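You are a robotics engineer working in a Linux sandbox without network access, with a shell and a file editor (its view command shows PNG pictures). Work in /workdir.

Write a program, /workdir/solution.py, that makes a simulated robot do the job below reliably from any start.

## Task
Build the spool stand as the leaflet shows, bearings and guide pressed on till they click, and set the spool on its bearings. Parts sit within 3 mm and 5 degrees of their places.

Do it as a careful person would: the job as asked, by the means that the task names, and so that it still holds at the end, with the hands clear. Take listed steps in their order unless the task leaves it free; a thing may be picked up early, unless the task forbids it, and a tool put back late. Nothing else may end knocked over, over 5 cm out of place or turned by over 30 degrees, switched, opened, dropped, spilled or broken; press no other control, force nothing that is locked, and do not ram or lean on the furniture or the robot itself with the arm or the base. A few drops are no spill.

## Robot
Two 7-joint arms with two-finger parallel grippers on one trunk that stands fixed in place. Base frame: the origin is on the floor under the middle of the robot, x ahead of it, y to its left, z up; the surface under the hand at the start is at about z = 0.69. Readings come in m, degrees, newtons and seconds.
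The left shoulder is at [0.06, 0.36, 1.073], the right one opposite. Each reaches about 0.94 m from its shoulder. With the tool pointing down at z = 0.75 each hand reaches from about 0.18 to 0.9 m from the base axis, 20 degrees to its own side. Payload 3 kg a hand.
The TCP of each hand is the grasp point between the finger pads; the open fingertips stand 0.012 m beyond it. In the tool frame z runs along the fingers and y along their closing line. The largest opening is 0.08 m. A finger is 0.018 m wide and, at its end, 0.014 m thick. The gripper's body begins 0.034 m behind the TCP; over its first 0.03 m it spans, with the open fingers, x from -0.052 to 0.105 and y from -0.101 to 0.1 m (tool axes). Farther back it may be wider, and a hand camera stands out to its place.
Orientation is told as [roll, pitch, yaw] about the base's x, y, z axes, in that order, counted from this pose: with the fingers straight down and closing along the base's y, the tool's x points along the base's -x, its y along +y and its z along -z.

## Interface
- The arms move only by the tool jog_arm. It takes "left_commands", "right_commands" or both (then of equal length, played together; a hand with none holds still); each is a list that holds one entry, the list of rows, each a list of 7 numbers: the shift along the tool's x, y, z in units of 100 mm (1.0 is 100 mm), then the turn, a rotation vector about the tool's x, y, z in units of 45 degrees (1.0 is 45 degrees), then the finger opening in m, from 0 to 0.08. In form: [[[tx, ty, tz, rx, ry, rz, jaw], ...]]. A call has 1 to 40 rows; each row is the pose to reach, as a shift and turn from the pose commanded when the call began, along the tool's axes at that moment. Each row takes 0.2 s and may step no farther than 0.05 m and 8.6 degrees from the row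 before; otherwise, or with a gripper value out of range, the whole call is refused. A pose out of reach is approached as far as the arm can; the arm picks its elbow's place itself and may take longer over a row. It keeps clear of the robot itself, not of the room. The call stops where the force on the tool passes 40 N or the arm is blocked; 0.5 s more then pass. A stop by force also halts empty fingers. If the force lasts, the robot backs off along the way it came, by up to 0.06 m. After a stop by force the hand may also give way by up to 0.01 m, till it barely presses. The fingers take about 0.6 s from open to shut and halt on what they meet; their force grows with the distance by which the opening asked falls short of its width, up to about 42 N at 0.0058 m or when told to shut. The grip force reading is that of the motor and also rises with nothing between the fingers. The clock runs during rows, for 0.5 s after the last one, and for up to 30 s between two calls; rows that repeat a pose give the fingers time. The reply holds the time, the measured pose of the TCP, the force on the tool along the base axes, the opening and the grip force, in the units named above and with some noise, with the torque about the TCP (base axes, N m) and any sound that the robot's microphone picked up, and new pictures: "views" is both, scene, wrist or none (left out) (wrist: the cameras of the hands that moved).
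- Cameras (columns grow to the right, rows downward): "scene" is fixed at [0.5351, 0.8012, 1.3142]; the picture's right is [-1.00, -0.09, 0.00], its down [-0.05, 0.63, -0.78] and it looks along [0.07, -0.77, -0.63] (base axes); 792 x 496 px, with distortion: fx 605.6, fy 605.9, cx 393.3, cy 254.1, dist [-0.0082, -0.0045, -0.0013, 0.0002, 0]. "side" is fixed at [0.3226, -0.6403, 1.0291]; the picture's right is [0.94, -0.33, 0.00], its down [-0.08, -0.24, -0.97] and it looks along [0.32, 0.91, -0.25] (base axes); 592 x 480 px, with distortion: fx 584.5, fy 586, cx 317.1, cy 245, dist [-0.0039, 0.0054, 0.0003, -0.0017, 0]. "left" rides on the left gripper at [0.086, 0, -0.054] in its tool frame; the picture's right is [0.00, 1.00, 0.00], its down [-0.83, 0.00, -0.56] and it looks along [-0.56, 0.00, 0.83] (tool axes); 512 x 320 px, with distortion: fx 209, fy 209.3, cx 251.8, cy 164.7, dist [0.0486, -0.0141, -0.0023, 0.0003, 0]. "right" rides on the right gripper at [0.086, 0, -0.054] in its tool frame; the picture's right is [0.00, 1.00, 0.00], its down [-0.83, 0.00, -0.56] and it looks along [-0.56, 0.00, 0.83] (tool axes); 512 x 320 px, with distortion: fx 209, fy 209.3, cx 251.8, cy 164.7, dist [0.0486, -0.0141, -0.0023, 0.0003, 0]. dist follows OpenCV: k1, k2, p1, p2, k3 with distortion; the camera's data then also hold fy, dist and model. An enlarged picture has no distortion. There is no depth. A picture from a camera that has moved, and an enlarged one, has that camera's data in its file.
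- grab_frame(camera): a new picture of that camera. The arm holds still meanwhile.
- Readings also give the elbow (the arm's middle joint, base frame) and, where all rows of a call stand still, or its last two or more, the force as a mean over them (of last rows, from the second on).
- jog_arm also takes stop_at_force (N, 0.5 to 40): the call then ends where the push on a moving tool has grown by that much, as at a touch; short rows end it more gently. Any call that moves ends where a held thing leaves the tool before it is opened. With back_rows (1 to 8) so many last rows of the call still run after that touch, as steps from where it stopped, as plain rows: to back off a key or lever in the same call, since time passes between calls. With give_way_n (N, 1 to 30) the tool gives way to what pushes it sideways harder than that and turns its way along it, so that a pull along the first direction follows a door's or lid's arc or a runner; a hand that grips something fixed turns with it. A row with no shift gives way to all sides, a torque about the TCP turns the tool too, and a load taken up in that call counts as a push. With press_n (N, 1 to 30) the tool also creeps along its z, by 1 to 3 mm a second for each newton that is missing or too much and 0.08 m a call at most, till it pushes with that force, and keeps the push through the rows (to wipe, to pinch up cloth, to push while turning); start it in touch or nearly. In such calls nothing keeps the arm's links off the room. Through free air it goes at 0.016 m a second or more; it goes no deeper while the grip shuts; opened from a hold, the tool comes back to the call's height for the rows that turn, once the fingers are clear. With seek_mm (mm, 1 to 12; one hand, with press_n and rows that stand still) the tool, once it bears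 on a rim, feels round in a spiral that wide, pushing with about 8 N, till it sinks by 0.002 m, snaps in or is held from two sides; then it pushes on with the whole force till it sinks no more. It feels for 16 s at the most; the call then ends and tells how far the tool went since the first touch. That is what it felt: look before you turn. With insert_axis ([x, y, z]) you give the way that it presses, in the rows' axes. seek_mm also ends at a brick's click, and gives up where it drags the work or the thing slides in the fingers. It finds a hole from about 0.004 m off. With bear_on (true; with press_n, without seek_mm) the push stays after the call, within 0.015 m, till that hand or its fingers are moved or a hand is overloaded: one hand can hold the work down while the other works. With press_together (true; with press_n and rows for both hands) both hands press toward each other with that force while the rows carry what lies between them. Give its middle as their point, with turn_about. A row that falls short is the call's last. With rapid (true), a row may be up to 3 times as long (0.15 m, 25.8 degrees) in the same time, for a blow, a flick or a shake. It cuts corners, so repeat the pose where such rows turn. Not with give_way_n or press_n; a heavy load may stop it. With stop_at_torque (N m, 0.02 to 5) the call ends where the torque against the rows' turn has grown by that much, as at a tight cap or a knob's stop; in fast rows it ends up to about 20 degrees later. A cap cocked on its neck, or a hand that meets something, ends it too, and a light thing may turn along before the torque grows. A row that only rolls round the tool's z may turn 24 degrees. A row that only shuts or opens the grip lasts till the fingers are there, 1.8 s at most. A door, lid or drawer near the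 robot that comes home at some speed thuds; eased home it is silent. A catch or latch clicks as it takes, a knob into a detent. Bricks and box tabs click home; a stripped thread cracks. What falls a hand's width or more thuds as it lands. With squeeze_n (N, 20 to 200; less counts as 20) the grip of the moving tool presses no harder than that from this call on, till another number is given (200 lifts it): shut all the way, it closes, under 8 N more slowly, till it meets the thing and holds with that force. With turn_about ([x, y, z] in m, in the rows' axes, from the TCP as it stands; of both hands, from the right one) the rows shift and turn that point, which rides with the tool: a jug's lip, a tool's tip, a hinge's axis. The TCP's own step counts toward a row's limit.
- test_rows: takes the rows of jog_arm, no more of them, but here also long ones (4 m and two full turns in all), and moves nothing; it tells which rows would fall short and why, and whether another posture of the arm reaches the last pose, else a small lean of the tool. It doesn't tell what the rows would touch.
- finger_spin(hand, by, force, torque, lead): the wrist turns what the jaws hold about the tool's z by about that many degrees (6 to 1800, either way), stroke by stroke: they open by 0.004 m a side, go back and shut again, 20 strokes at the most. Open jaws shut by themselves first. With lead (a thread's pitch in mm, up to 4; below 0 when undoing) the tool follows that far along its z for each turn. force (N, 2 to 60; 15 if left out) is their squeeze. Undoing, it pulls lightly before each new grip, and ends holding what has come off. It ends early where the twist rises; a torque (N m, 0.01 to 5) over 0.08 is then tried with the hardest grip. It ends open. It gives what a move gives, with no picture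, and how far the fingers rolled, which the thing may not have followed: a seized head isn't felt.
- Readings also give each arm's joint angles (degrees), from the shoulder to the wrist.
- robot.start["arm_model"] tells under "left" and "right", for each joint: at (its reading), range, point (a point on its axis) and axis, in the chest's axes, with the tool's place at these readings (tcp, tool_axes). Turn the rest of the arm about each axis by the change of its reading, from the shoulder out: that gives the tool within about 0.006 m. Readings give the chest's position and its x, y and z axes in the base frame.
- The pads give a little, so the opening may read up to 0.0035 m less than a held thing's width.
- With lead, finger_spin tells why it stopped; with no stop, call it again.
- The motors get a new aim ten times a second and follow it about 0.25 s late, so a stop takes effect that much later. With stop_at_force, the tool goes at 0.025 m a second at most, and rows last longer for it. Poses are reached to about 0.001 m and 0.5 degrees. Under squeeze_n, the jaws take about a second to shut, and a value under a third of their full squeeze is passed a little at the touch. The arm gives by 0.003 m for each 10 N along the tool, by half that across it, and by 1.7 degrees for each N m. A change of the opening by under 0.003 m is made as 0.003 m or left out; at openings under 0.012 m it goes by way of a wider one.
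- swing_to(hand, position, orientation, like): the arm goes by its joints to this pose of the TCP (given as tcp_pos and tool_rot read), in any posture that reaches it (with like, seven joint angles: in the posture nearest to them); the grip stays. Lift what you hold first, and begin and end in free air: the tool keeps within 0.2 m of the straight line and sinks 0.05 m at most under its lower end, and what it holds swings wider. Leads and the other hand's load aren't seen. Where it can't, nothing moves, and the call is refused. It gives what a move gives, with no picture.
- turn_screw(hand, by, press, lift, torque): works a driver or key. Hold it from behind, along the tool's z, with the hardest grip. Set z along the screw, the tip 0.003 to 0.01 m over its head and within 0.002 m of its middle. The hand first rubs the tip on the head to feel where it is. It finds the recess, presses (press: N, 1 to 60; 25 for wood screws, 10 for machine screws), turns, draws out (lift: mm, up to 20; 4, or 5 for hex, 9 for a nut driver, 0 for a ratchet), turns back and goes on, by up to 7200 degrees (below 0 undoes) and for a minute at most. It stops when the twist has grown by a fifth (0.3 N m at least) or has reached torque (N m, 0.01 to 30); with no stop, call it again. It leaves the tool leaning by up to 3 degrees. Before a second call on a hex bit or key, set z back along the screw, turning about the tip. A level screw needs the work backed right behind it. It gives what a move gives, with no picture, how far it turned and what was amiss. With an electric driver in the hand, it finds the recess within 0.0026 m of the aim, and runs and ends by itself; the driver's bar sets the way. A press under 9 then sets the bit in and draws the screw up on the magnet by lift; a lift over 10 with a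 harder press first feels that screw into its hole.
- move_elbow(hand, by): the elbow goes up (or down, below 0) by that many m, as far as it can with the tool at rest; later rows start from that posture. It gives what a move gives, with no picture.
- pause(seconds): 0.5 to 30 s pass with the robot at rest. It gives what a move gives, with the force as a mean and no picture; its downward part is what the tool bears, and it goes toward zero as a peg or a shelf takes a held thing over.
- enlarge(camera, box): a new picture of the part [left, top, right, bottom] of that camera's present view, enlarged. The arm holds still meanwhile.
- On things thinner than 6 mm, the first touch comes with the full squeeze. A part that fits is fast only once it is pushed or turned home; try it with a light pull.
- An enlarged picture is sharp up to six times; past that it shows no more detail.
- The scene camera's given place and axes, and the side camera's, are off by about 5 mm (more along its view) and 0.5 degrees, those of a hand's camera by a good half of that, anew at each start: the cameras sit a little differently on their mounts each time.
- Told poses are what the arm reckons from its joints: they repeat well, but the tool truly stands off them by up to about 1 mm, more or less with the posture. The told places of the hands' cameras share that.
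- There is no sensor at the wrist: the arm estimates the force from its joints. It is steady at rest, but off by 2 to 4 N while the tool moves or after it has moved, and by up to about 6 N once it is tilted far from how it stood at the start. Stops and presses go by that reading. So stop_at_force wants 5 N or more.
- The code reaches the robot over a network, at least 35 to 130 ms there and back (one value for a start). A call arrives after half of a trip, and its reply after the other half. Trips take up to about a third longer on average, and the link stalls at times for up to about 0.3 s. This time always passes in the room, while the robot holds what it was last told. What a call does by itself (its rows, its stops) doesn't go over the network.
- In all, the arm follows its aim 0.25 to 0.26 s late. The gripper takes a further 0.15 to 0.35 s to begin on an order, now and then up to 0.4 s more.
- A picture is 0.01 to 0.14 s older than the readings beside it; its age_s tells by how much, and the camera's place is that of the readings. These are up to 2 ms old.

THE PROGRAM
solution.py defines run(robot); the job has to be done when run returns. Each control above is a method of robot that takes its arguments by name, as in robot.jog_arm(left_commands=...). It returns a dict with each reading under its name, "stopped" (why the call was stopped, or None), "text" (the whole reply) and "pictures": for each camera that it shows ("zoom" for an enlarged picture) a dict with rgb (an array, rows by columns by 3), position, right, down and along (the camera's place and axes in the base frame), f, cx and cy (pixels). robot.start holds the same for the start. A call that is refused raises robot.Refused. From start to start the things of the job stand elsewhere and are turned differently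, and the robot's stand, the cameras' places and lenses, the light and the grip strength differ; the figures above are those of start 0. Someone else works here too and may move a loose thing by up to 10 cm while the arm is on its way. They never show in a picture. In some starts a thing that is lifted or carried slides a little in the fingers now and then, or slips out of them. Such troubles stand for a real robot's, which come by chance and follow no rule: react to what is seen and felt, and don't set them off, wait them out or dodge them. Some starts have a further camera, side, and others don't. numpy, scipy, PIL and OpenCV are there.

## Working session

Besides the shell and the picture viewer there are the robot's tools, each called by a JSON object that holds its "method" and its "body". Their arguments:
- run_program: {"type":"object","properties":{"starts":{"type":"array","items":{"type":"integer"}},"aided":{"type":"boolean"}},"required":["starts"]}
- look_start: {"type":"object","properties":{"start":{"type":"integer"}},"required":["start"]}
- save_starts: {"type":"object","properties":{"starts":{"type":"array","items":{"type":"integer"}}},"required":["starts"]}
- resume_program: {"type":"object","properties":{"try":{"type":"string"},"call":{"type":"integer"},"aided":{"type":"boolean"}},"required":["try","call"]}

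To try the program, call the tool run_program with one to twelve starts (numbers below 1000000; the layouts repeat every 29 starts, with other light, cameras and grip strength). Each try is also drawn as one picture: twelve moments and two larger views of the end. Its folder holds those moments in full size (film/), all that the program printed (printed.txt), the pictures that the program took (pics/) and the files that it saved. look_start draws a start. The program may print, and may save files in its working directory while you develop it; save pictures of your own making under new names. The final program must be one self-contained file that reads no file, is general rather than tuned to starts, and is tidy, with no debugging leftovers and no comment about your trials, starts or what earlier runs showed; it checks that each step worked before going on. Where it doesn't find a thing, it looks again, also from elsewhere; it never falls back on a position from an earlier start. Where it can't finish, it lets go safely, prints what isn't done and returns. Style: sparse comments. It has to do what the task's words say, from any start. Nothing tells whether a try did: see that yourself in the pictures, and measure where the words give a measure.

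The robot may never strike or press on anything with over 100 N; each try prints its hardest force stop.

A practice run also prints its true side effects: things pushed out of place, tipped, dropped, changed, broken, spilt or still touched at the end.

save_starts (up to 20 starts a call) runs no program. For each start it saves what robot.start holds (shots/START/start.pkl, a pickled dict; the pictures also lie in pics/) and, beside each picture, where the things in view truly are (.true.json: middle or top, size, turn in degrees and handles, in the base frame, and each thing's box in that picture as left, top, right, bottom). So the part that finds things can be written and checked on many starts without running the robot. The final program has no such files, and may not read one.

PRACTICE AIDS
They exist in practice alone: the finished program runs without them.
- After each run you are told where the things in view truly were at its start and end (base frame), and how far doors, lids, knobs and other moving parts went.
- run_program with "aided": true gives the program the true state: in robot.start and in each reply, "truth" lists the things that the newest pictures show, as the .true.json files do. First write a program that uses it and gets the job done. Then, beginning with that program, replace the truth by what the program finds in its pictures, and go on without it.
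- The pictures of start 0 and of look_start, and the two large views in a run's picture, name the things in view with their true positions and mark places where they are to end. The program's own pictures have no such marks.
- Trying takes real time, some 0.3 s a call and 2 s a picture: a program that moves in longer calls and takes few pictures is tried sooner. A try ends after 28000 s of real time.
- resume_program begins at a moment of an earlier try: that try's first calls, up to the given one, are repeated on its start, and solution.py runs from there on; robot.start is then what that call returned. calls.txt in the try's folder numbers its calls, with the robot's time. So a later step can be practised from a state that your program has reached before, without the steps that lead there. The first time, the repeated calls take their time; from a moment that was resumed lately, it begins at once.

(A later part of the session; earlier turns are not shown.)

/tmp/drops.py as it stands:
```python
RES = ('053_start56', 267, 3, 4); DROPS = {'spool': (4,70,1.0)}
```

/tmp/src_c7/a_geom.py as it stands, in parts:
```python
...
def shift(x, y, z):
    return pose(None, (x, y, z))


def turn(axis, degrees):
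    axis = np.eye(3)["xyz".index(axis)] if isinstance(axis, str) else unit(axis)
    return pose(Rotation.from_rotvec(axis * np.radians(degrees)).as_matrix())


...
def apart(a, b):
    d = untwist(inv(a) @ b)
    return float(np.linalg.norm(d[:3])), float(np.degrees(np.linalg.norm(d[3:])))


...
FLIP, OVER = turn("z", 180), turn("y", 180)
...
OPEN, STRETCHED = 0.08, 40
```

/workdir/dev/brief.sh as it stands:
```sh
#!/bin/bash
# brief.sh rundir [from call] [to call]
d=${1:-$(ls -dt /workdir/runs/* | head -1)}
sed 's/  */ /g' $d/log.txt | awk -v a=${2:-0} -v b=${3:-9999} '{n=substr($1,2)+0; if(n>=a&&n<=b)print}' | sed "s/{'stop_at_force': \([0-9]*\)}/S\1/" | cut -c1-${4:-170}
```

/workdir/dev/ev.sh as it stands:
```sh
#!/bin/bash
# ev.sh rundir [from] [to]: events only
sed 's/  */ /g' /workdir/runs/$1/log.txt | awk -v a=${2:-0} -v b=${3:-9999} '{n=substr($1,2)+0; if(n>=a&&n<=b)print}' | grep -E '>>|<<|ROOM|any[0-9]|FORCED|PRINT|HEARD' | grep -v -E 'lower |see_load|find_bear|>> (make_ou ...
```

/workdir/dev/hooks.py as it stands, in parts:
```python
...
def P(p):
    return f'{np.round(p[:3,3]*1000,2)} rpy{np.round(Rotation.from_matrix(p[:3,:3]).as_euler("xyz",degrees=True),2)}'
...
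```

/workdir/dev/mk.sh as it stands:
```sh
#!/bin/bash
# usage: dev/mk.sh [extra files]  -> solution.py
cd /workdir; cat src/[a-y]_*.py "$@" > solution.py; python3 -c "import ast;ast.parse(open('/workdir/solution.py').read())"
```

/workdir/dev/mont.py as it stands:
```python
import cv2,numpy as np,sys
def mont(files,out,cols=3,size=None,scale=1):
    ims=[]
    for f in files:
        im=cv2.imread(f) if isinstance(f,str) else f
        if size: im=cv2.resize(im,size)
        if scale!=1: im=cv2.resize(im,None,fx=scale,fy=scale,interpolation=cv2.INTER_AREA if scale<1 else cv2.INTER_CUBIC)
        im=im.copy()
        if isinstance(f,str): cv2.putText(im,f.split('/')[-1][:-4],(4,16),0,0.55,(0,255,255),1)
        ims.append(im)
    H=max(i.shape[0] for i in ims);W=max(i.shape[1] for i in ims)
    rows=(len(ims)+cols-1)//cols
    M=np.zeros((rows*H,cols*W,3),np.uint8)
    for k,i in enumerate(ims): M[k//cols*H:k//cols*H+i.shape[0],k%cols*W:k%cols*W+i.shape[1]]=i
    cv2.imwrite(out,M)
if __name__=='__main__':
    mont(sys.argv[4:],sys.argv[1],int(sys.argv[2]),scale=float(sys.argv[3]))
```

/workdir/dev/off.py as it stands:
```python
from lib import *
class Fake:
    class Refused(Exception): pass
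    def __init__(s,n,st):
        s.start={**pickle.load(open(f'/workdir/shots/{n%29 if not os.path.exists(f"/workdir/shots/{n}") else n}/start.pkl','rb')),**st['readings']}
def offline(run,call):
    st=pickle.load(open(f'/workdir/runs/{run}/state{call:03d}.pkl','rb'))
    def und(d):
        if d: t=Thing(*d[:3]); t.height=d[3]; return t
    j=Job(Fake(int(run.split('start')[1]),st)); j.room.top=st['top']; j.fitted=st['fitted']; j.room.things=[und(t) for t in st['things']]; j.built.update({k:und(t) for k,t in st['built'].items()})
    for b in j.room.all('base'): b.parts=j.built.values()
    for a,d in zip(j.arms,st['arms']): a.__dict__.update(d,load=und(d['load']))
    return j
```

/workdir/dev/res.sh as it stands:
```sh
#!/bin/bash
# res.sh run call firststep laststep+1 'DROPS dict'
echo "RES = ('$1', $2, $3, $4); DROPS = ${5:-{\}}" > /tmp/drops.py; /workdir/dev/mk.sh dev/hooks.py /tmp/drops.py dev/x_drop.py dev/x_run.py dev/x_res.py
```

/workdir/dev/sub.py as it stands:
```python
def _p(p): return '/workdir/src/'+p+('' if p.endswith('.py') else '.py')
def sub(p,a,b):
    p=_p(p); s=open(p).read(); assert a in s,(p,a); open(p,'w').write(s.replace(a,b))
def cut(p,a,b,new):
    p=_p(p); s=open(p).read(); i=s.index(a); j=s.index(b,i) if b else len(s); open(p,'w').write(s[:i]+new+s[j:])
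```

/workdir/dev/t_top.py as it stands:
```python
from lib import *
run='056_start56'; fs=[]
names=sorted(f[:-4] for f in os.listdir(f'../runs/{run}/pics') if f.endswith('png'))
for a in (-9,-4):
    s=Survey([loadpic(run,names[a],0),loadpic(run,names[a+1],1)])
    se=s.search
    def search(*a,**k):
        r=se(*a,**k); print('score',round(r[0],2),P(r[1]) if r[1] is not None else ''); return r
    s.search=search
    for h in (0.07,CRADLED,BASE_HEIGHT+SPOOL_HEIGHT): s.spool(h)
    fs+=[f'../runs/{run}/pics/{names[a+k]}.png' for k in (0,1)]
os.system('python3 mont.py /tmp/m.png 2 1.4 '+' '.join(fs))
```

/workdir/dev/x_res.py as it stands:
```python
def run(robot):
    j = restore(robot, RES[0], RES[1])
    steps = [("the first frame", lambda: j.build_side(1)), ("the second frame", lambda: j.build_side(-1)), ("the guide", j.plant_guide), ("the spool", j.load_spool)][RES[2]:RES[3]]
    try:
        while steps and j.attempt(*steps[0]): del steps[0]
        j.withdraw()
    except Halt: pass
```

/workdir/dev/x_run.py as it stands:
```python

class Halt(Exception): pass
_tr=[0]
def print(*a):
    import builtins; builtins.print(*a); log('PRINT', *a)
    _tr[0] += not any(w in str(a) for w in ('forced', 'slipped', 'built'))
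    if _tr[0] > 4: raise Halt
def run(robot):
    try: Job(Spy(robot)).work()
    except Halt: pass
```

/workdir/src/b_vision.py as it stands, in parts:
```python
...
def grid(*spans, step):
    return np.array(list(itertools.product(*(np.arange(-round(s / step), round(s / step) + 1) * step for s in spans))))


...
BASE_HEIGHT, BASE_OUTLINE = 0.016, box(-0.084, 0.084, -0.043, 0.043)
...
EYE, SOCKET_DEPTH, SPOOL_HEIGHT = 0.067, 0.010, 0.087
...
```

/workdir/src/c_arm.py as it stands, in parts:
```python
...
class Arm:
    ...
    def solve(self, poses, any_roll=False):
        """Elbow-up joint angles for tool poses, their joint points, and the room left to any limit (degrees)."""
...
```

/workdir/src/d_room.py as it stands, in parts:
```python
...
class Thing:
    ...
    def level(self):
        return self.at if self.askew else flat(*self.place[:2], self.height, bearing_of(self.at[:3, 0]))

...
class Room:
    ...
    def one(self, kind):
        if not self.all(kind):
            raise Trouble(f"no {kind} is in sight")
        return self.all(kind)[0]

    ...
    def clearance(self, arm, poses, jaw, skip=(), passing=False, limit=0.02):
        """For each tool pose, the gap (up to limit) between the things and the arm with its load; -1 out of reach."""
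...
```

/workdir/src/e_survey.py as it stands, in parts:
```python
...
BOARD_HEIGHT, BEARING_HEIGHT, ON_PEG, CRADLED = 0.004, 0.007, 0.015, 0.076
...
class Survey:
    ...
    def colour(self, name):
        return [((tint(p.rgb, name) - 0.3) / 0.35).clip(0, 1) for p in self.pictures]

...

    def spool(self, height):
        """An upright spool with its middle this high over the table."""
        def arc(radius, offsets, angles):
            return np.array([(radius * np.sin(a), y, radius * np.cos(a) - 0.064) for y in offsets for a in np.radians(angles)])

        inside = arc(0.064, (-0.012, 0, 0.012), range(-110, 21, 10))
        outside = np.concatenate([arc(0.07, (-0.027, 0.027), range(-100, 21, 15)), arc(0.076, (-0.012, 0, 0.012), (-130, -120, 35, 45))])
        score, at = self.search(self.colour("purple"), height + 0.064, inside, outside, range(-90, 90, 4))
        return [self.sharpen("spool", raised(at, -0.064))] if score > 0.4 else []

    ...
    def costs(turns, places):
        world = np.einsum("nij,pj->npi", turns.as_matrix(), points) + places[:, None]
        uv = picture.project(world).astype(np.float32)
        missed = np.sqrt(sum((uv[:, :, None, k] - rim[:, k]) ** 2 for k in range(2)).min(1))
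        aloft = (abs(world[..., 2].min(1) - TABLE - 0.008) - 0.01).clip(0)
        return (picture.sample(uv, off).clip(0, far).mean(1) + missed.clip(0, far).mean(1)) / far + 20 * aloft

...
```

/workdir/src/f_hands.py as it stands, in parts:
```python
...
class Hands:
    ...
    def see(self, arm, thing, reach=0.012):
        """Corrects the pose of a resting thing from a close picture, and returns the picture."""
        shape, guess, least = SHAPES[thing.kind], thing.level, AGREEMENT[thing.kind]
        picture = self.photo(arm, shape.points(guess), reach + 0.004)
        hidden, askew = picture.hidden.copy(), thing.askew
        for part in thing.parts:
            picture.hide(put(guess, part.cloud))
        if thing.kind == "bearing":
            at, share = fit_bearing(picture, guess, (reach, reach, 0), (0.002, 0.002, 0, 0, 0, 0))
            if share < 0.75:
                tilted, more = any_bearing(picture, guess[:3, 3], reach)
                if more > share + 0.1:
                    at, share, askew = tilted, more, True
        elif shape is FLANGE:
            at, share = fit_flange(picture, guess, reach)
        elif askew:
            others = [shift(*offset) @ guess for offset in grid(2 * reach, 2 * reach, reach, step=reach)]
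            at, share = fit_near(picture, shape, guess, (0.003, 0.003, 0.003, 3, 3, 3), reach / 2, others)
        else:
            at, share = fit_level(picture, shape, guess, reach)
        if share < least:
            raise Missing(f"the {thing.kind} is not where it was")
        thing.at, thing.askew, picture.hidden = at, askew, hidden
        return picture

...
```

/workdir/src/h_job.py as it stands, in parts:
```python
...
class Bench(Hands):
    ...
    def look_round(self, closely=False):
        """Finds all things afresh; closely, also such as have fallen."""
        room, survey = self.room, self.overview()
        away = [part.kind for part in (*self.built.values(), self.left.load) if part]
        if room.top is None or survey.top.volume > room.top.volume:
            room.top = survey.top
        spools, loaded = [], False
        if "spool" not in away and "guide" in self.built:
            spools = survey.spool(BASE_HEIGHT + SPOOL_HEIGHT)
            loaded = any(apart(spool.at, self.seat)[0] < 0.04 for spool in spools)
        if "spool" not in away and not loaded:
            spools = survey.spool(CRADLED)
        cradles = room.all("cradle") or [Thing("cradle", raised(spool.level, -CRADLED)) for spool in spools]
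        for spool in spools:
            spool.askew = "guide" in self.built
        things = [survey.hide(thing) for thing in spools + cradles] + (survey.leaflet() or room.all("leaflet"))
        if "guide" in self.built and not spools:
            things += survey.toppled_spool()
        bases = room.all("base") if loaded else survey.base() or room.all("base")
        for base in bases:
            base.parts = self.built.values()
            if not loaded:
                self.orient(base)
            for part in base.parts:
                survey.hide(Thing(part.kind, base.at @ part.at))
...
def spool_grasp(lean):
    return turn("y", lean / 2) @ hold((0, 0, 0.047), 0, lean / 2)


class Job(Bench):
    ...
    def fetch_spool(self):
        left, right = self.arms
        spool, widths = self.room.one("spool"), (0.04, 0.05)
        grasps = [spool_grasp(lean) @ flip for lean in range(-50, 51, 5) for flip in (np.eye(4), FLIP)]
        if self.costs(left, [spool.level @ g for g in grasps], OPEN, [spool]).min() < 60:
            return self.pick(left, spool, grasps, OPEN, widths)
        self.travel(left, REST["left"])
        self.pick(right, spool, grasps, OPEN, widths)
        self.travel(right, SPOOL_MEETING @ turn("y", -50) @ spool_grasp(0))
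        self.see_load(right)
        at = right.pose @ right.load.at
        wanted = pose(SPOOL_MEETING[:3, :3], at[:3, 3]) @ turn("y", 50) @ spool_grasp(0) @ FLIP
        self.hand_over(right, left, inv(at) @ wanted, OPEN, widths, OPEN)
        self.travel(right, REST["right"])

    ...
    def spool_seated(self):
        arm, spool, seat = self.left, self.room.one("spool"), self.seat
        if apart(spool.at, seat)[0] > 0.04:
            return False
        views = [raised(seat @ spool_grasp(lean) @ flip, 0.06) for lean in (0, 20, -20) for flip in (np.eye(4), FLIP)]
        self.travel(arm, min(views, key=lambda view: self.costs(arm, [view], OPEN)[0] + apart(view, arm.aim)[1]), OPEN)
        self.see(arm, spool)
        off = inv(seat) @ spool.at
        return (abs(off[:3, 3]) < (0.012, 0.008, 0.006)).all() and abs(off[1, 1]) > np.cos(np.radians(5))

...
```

View /tmp/m.png

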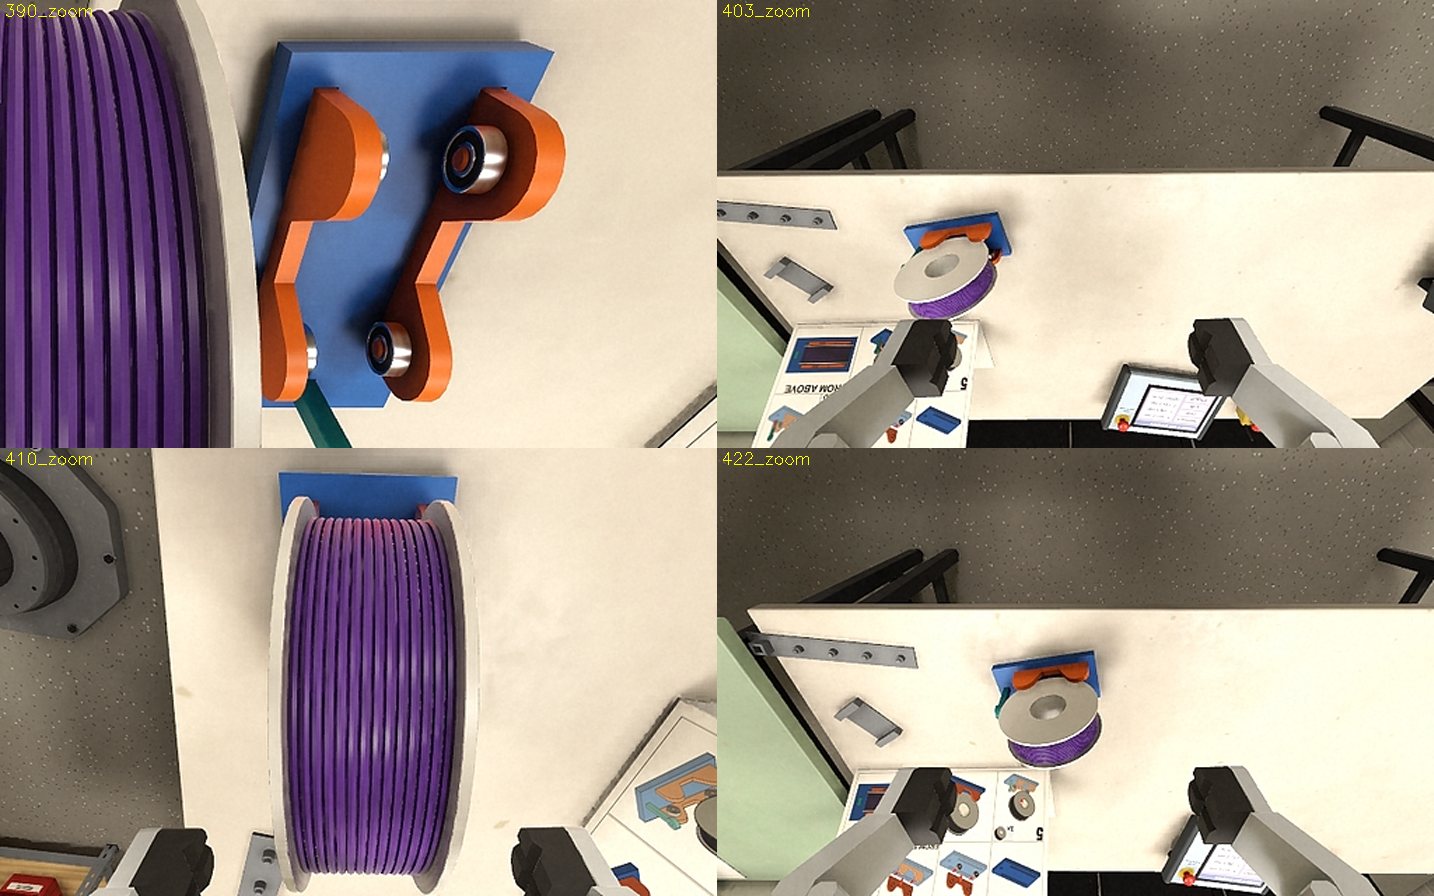

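```bash
cd /workdir/dev; sed -i 's/for a in (-9,-4)/for a in (-8,-3)/' t_top.py; python3 t_top.py; grep -n "fit3[0-3] " ../runs/056_start56/log.txt | cut -c1-150
```

```text
score 0.55 [764. 196. 824.] rpy[  0.   0. -78.]
score 0.58 [756. 200. 830.] rpy[  0.   0. -78.]
score 0.68 [728. 208. 857.] rpy[  0.   0. -82.]
score 0.45 [768. 240. 824.] rpy[ 0.  0. 86.]
score 0.47 [768. 232. 830.] rpy[ 0.  0. 86.]
score 0.51 [728. 208. 857.] rpy[  0.   0. -82.]
135:[335] fit30 purple share 0.94 [643.23 163.62 760.26] rpy[  0.04   1.31 -78.41] moved [-0.03 -0.04  0.03] [-0.03  0.99 -0.02]
145:[341] fit31 purple share 0.93 [590.12 227.3  813.46] rpy[ -0.14  -0.7  -80.04] moved [-0.21  0.1   0.43] [ 0.02 -0.67  0.29]
146:[342] fit32 blue share 0.98 [728.12 198.1  706.63] rpy[  0.12   0.15 -80.17] moved [0.54 1.06 0.63] [ 0.12  0.15 -0.  ]
164:[355] fit33 purple share 0.66 [751.75 200.91 766.  ] rpy[  0.     0.   -76.89] moved [-4.9   0.43  0.  ] [0.   0.   5.11]
```

View /tmp/m.png

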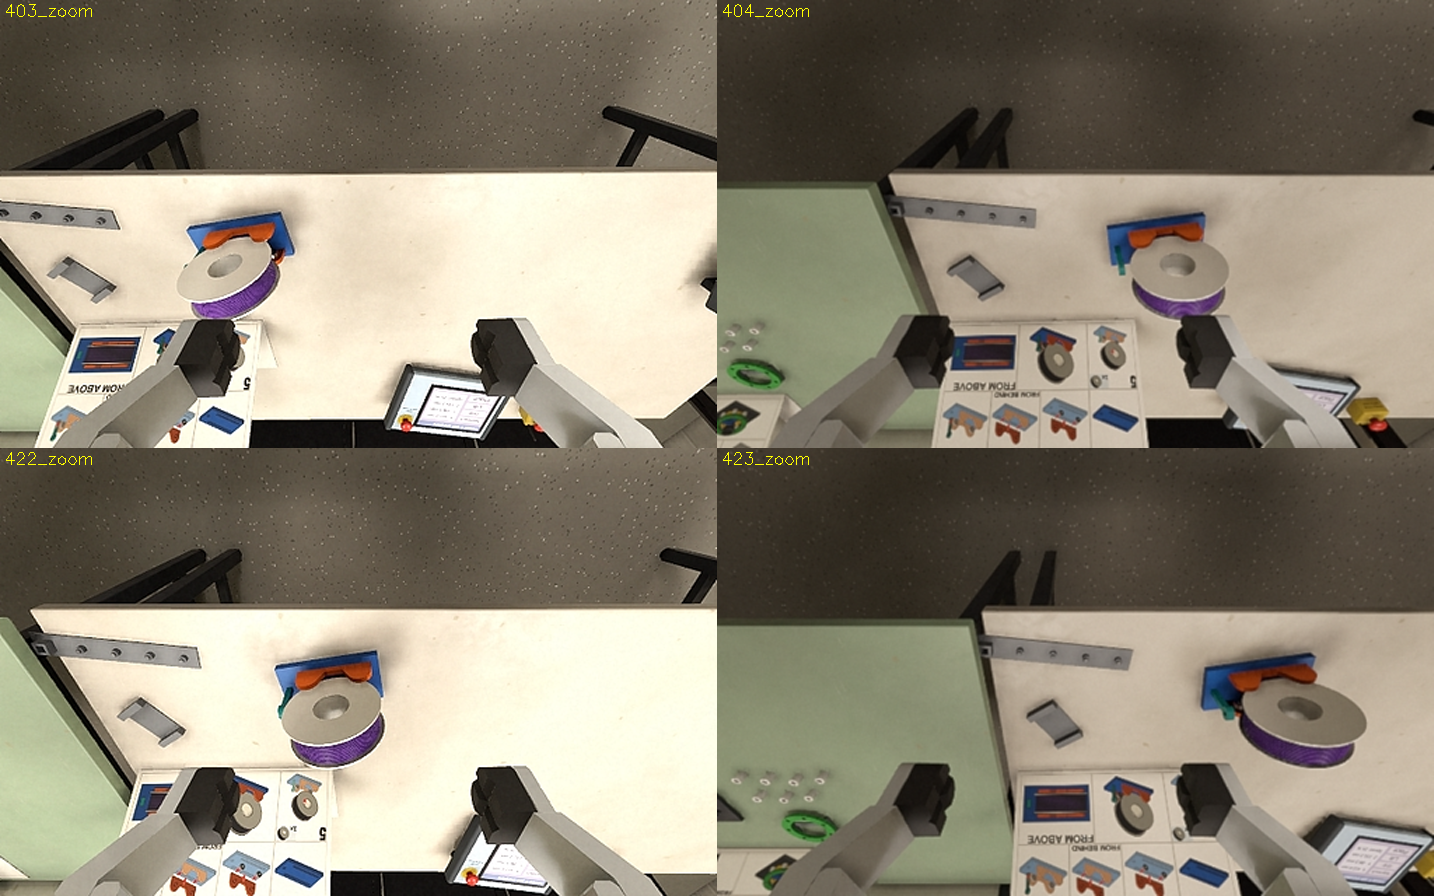

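```bash
cd /workdir/dev; cat > e1.py <<'E'
from sub import *
sub('e_survey', '''    def spool(self, height):
        """An upright spool with its middle this high over the table."""''', '''    def spool(self, *heights):
        """An upright spool with its middle at one of these heights over the table."""''')
sub('e_survey', '''        score, at = self.search(self.colour("purple"), height + 0.064, inside, outside, range(-90, 90, 4))
''', '''        found = [self.search(self.colour("purple"), height + 0.064, inside, outside, range(-90, 90, 4)) for height in heights]
        score, at = max(found, key=lambda f: f[0])
''')
cut('h_job', '        spools, loaded = [], False', '        cradles = room.all', '''        last_step = "guide" in self.built
        heights = (0.07, CRADLED, 0.088, BASE_HEIGHT + SPOOL_HEIGHT) if last_step else (CRADLED,)
        spools = [] if "spool" in away else survey.spool(*heights)
        loaded = last_step and any(apart(spool.at, self.seat)[0] < 0.05 for spool in spools)
''')
sub('h_job', 'spool.askew = "guide" in self.built', 'spool.askew = last_step')
sub('h_job', 'if "guide" in self.built and not spools:', 'if last_step and not spools and "spool" not in away:')
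sub('h_job', 'if apart(spool.at, seat)[0] > 0.04:', 'if apart(spool.at, seat)[0] > 0.05:')
sub('f_hands', '''            others = [shift(*offset) @ guess for offset in grid(2 * reach, 2 * reach, reach, step=reach)]
''', '''            others = [shift(*by * reach) @ guess for by in grid(2, 2, 2 if thing.kind == "spool" else 1, step=1)]
''')
E
python3 e1.py; ./res.sh 053_start55 460 3 4 "{'spool': (5,45,1.0)}"; sed -i 's/if _tr\[0\] > 4/if _tr[0] > 5/' x_run.py; ls ../runs/053_start55/state460.pkl
```

```text
../runs/053_start55/state460.pkl
```

{"method": "resume_program", "body": {"try": "053_start55", "call": 460, "aided": true}}

```text
start 55: the program ran to its end; ended at 1245 s after 72 calls; force stops 0; side effects: none; picture: runs/057_start55/film.png
truly, at the start (base frame, m): stand base middle [0.804, 0.015, 0.698], turned -100.0 degrees; side frame middle [0.681, 0.136, 0.699], turned -117.0 degrees; side frame middle [0.767, 0.308, 0.699], turned 102.0 degrees; sample spool middle [0.819, -0.15, 0.766], turned 18.0 degrees; ball bearing middle [0.674, 0.02, 0.705], turned -86.0 degrees; ball bearing middle [0.677, -0.033, 0.705], turned -86.0 degrees; ball bearing middle [0.68, -0.086, 0.705], turned -86.0 degrees; ball bearing middle [0.684, -0.139, 0.705], turned -86.0 degrees; filament guide middle [0.687, -0.192, 0.733], turned -86.0 degrees; peg board middle [0.68, -0.086, 0.699], turned -86.0 degrees; spool cradle middle [0.819, -0.15, 0.698], turned 18.0 degrees
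truly, at the end (base frame, m): stand base middle [0.737, 0.304, 0.698], turned -106.0 degrees; side frame middle [0.718, 0.321, 0.721], turned 74.0 degrees; side frame middle [0.761, 0.309, 0.721], turned -106.0 degrees; sample spool middle [0.947, -0.074, 0.76], turned 155.0 degrees; ball bearing middle [0.769, 0.351, 0.724], turned 74.0 degrees; ball bearing middle [0.746, 0.27, 0.724], turned 67.0 degrees; ball bearing middle [0.711, 0.28, 0.724], turned -77.0 degrees; ball bearing middle [0.734, 0.361, 0.724], turned 68.0 degrees; filament guide middle [0.718, 0.236, 0.735], turned 75.0 degrees
the spool: forced drop of the spool
the spool: the right hand has no room there
the spool: the right hand has no room there
the spool: the right hand has no room there
the spool: the right hand has no room there
the spool: the right hand has no room there
```

```bash
cd /workdir; dev/ev.sh 057_start55 0 500 130 | grep -v ">> recover\|>> load_spool\|>> spool_seated"; dev/brief.sh runs/057_start55 466 474 170
```

```text
[460] << seated False [426.53 197.22 -27. ] rpy[ 0. 0. 124.47]
[462] >> pick right spool 0.08 
[472] FORCED DROP spool [686.5 11.7 857.7] rpy[ 167.5 41.9 -102.4]
[472] PRINT the spool: forced drop of the spool
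[486] ROOM spool[947 -78 760]-28/tilt0 base[740 304 706]-106
[486] << seated False [324.94 301.08 -33. ] rpy[ 0. 0. 77.81]
[487] >> pick right spool 0.08 
[487] PRINT the spool: the right hand has no room there
[499] ROOM spool[951 -73 760]-24/tilt0 base[741 304 706]-106
[499] << seated False [319.04 303.49 -33. ] rpy[ 0. 0. 81.45]
[500] >> pick right spool 0.08 
[500] PRINT the spool: the right hand has no room there
[466] fit1 purple share 0.97 [ 819.02 -150.44 765.62] rpy[-0.06 -0.02 18.48] moved [ 2.66 -1.13 -0.38] [-0.06 -0.02 -0.49]
[467] jog r t=1076.1 [ 818.8 -150.3 858.4] [-0.3 -0.1 18.6] F [-0.7 -0.5 1. ] w 0.0798 q [15 54 2] 
[467] >> lower right 
[468] jog r t=1079.2 [ 819.1 -150.4 813.1] [-0.3 -0.1 18.6] F [-1. 0.4 1.8] w 0.0798 q [14 52 2] S10 
[468] << lower 0.1
[469] jog r t=1081.3 [ 819.1 -150.3 813.1] [-0.4 -0.1 18.6] F [-1.2 0.6 1.9] w 0.0461 q [14 52 2] 
[470] jog r t=1083.1 [ 819. -150.4 838.6] [-0.3 -0.1 18.6] F [-1.3 0.5 -2.6] w 0.0461 q [14 53 2] 
[471] jog r t=1084.0 [ 818.8 -150.6 849.9] [-0.4 0. 18.6] F [-1.4 1.2 -3.2] w 0.0461 q [14 53 2] 
[472] jog r t=1089.1 [686.5 11.7 857.7] [ 12.5 -41.9 77.6] F [-4.8 0.3 1.4] w 0.0618 q [ 54 94 -66] 
[472] FORCED DROP spool [686.5 11.7 857.7] rpy[ 167.5 41.9 -102.4]
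[472] !! load_spool forced drop of the spool
[472] PRINT the spool: forced drop of the spool
[472] >> recover False
[473] mov l t=1090.0 [ 449.8 499.9 1000.2] [-0.3 0. 0.3] F [0.4 0.8 1.5] w 0.0296 q [-13 148 -15] {'hand': 'left', 'by': 0.2} left hand out of reach, approached as far as
[474] jog r t=1091.5 [686.4 11.7 857.6] [ 12.5 -41.9 77.6] F [-4.7 0.3 1.5] w 0.0739 q [ 54 94 -66] 
```

View /workdir/runs/057_start55/film.png

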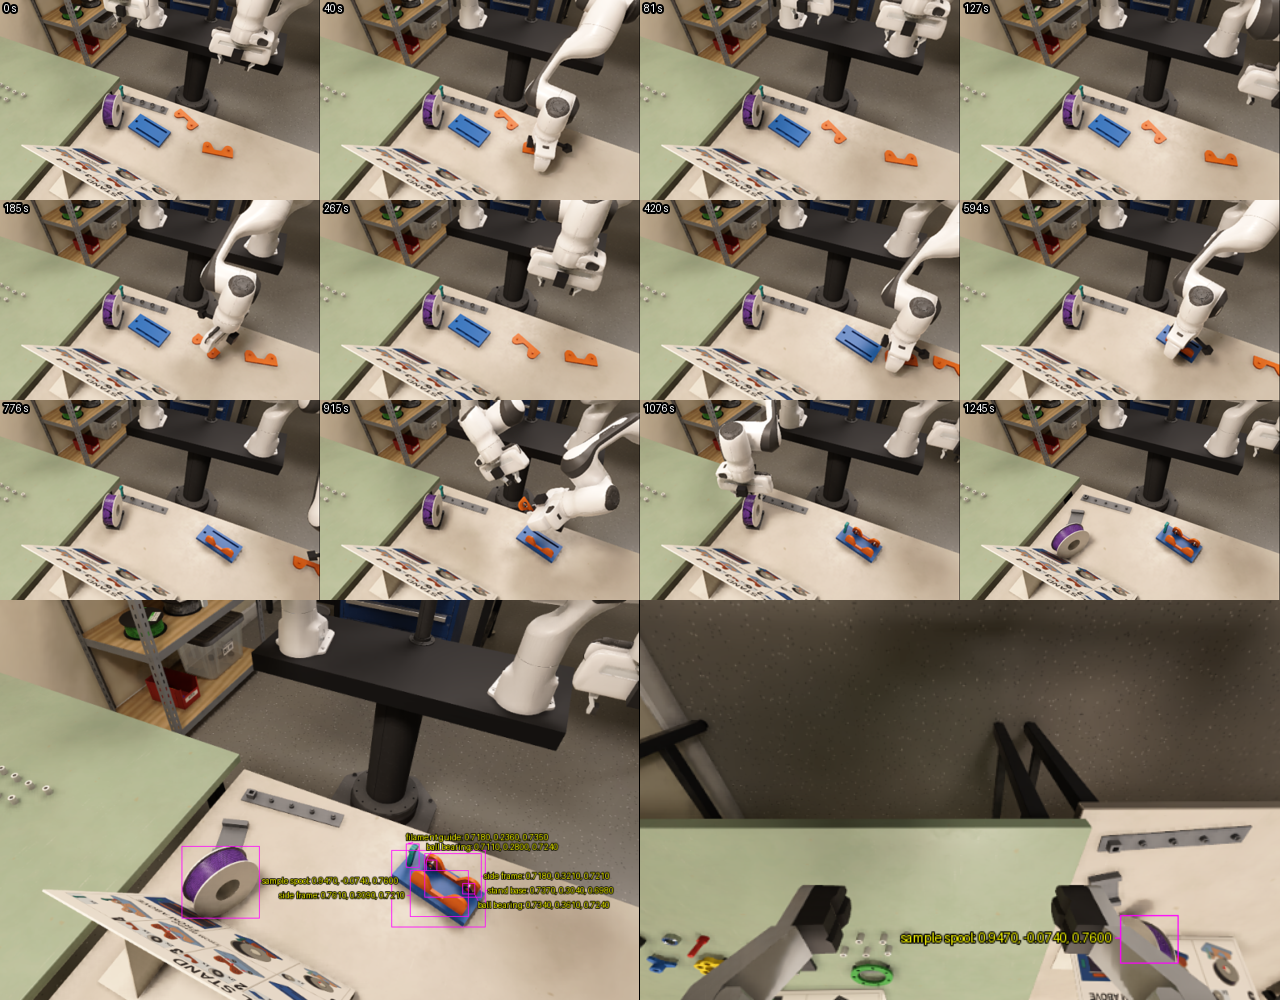

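```bash
cd /workdir/dev; cat > e1.py <<'E'
from sub import *
sub('h_job', '''        grasps = [spool_grasp(lean) @ flip for lean in range(-50, 51, 5) for flip in (np.eye(4), FLIP)]
''', '''        grasps = [spool_grasp(lean) @ flip for lean in range(-50, 51, 5) for flip in (np.eye(4), FLIP)]
        grasps += [flip @ turn("y", roll) @ spool_grasp(30) for roll in (30, 40, 50) for flip in (np.eye(4), FLIP)]
''')
E
python3 e1.py; ls ../runs/057_start55/state*; cat > t_top.py <<'E'
from off import *
j=offline('057_start55',486); spool=j.room.one('spool')
grasps = [spool_grasp(lean) @ flip for lean in range(-50, 51, 5) for flip in (np.eye(4), FLIP)]
grasps += [flip @ turn("y", roll) @ spool_grasp(30) for roll in (30, 40, 50) for flip in (np.eye(4), FLIP)]
for arm in j.arms:
    T=[spool.level@g for g in grasps]
    print(j.costs(arm,T,OPEN,[spool])[-10:], arm.solve(T)[2][-10:], j.room.clearance(arm,T,OPEN,[spool])[-10:]*1000)
print(P(j.room.one('leaflet').at))
E
python3 t_top.py
```

```text
../runs/057_start55/state460.pkl
../runs/057_start55/state472.pkl
../runs/057_start55/state477.pkl
../runs/057_start55/state486.pkl
../runs/057_start55/state487.pkl
../runs/057_start55/state490.pkl
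../runs/057_start55/state499.pkl
../runs/057_start55/state500.pkl
../runs/057_start55/state503.pkl
../runs/057_start55/state509.pkl
../runs/057_start55/state510.pkl
../runs/057_start55/state513.pkl
../runs/057_start55/state521.pkl
../runs/057_start55/state522.pkl
../runs/057_start55/state525.pkl
../runs/057_start55/state531.pkl
[inf inf inf inf inf inf inf inf inf inf] [-90. -90. -90. -90. -90. -90. -90. -90. -90. -90.] [-1000. -1000. -1000. -1000. -1000. -1000. -1000. -1000. -1000. -1000.]
[inf inf inf inf inf inf inf inf inf inf] [-90. -90. -90. -90. -90. -90. -90. -90. -90. -90.] [-1000. -1000. -1000. -1000. -1000. -1000. -1000. -1000. -1000. -1000.]
[1004.   12.  690.] rpy[ 0. 27. -3.]
```

```bash
cd /workdir/dev; cat > e1.py <<'E'
from sub import *
sub('h_job', '''        if self.costs(left, [spool.level @ g for g in grasps], OPEN, [spool]).min() < 60:
''', '''        costs = [self.costs(arm, [spool.level @ g for g in grasps], OPEN, [spool]).min() for arm in self.arms]
        if costs[0] < max(costs[1], 60):
''')
E
python3 e1.py; ./res.sh 053_start54 272 3 4 "{'spool': (5,30,1.0)}"; ls ../runs/053_start54/state272.pkl
```

```text
../runs/053_start54/state272.pkl
```

{"method": "resume_program", "body": {"try": "053_start54", "call": 272, "aided": true}}

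```text
start 54: the program ran to its end; ended at 964 s after 148 calls; force stops 0; side effects: none; picture: runs/058_start54/film.png
truly, at the start (base frame, m): stand base middle [0.782, 0.087, 0.698], turned 108.0 degrees; side frame middle [0.595, 0.349, 0.699], turned -70.0 degrees; side frame middle [0.645, 0.085, 0.699], turned -90.0 degrees; sample spool middle [0.762, -0.17, 0.766], turned 0.0 degrees; ball bearing middle [0.546, 0.029, 0.705], turned -91.0 degrees; ball bearing middle [0.546, -0.024, 0.705], turned -91.0 degrees; ball bearing middle [0.545, -0.077, 0.705], turned -91.0 degrees; ball bearing middle [0.544, -0.13, 0.705], turned -91.0 degrees; filament guide middle [0.544, -0.183, 0.733], turned -91.0 degrees; spool cradle middle [0.762, -0.17, 0.698], turned 0.0 degrees; peg board middle [0.545, -0.077, 0.699], turned -91.0 degrees
truly, at the end (base frame, m): stand base middle [0.713, 0.116, 0.698], turned 114.0 degrees; side frame middle [0.697, 0.096, 0.721], turned 114.0 degrees; side frame middle [0.739, 0.115, 0.721], turned -66.0 degrees; sample spool middle [0.718, 0.106, 0.793], turned -66.0 degrees; ball bearing middle [0.717, 0.059, 0.724], turned 114.0 degrees; ball bearing middle [0.683, 0.136, 0.724], turned 114.0 degrees; ball bearing middle [0.719, 0.152, 0.724], turned -82.0 degrees; ball bearing middle [0.753, 0.075, 0.724], turned 114.0 degrees; filament guide middle [0.684, 0.18, 0.735], turned -65.0 degrees
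the spool: forced drop of the spool
the spool: forced drop of the spool
the spool: forced drop of the spool
the spool: forced drop of the spool
the spool: forced drop of the spool
```

```bash
cd /workdir; dev/ev.sh 058_start54 0 900 130 | grep -v ">> recover\|>> load_spool\|>> spool_seated"
```

```text
[272] << seated False [-272.14 80.93 -27. ] rpy[ 0. 0. -115.29]
[272] >> pick left spool 0.08 
[279] >> lower_spool
[280] FORCED DROP spool [663.5 -40.6 828.5] rpy[167.8 13.6 147.7]
[280] PRINT the spool: forced drop of the spool
[294] ROOM spool[677 -40 766]-21/tilt0 base[715 117 706]114
[294] << seated False [-115.05 99.42 -27. ] rpy[ 0. 0. -135.22]
[294] >> pick left spool 0.08 
[300] >> lower_spool
[301] FORCED DROP spool [609.3 57.7 827.6] rpy[179.9 0.7 125.7]
[301] PRINT the spool: forced drop of the spool
[314] ROOM spool[632 46 760]-45/tilt0 base[715 117 706]114
[314] << seated False [-18.16 104.13 -33. ] rpy[ 0. 0. -159.69]
[314] >> pick left spool 0.08 
[320] >> lower_spool
[324] FORCED DROP spool [702. 95.8 872.1] rpy[167.7 -1.9 114.4]
[324] PRINT the spool: forced drop of the spool
[335] ROOM spool[705 95 793]-52/tilt0 base[713 117 706]114
[337] << near 0.26 0.94 [0.01 5.57]
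[337] << seated False [-0.57 26.33 5.97] rpy[ -5.19 0.05 -168.84]
[337] >> pick left spool 0.08 
[343] >> lower_spool
[347] FORCED DROP spool [701.4 96.5 885.5] rpy[163.5 -1.5 114.3]
[347] PRINT the spool: forced drop of the spool
[360] ROOM toppled spool[554 50 713]0/tilt0 base[715 117 706]114
[360] >> raise_spool toppled spool
[364] >> pick left toppled spool 0.07 
[372] >> stand_spool left
[377] << seated False [227.96 -15.36 -33. ] rpy[ 0. 0. -144.32]
[377] >> pick left spool 0.08 
[384] FORCED DROP spool [643.1 316.8 831.3] rpy[180. 0. 150.3]
[384] PRINT the spool: forced drop of the spool
[396] ROOM spool[627 291 778]-26/tilt0 base[715 117 706]114
[396] << seated False [207.01 8.35 -15. ] rpy[ 0. 0. -140.84]
[396] >> pick left spool 0.08 
[398] << near 0.0 0.91 [0.04 3.35]
[402] >> lower_spool
[413] << seated True [ 0.19 -0.84 -0.31] rpy[ -0.07 -0.02 -179.97]
```

```bash
cd /workdir; dev/mk.sh dev/hooks.py dev/x_run.py; cat dev/sum.sh; df -h /workdir | tail -1
```

```text
#!/bin/bash
# sum.sh rundir [from] [to]: condensed events
/workdir/dev/ev.sh "$1" ${2:-0} ${3:-9999} 260 | grep -v -E '>> (set_bear|recover|build_side|load_sp|spool_se|put_away|hand_over|feel_foot|lower_sp|plant)|HEARD|<< press|seated False' | sed 's/spool\[[^]]*\][-0-9]* //; s/rpy//' | cut -c1-170
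/dev/vda        252G  9.4G   72G  12% /
```

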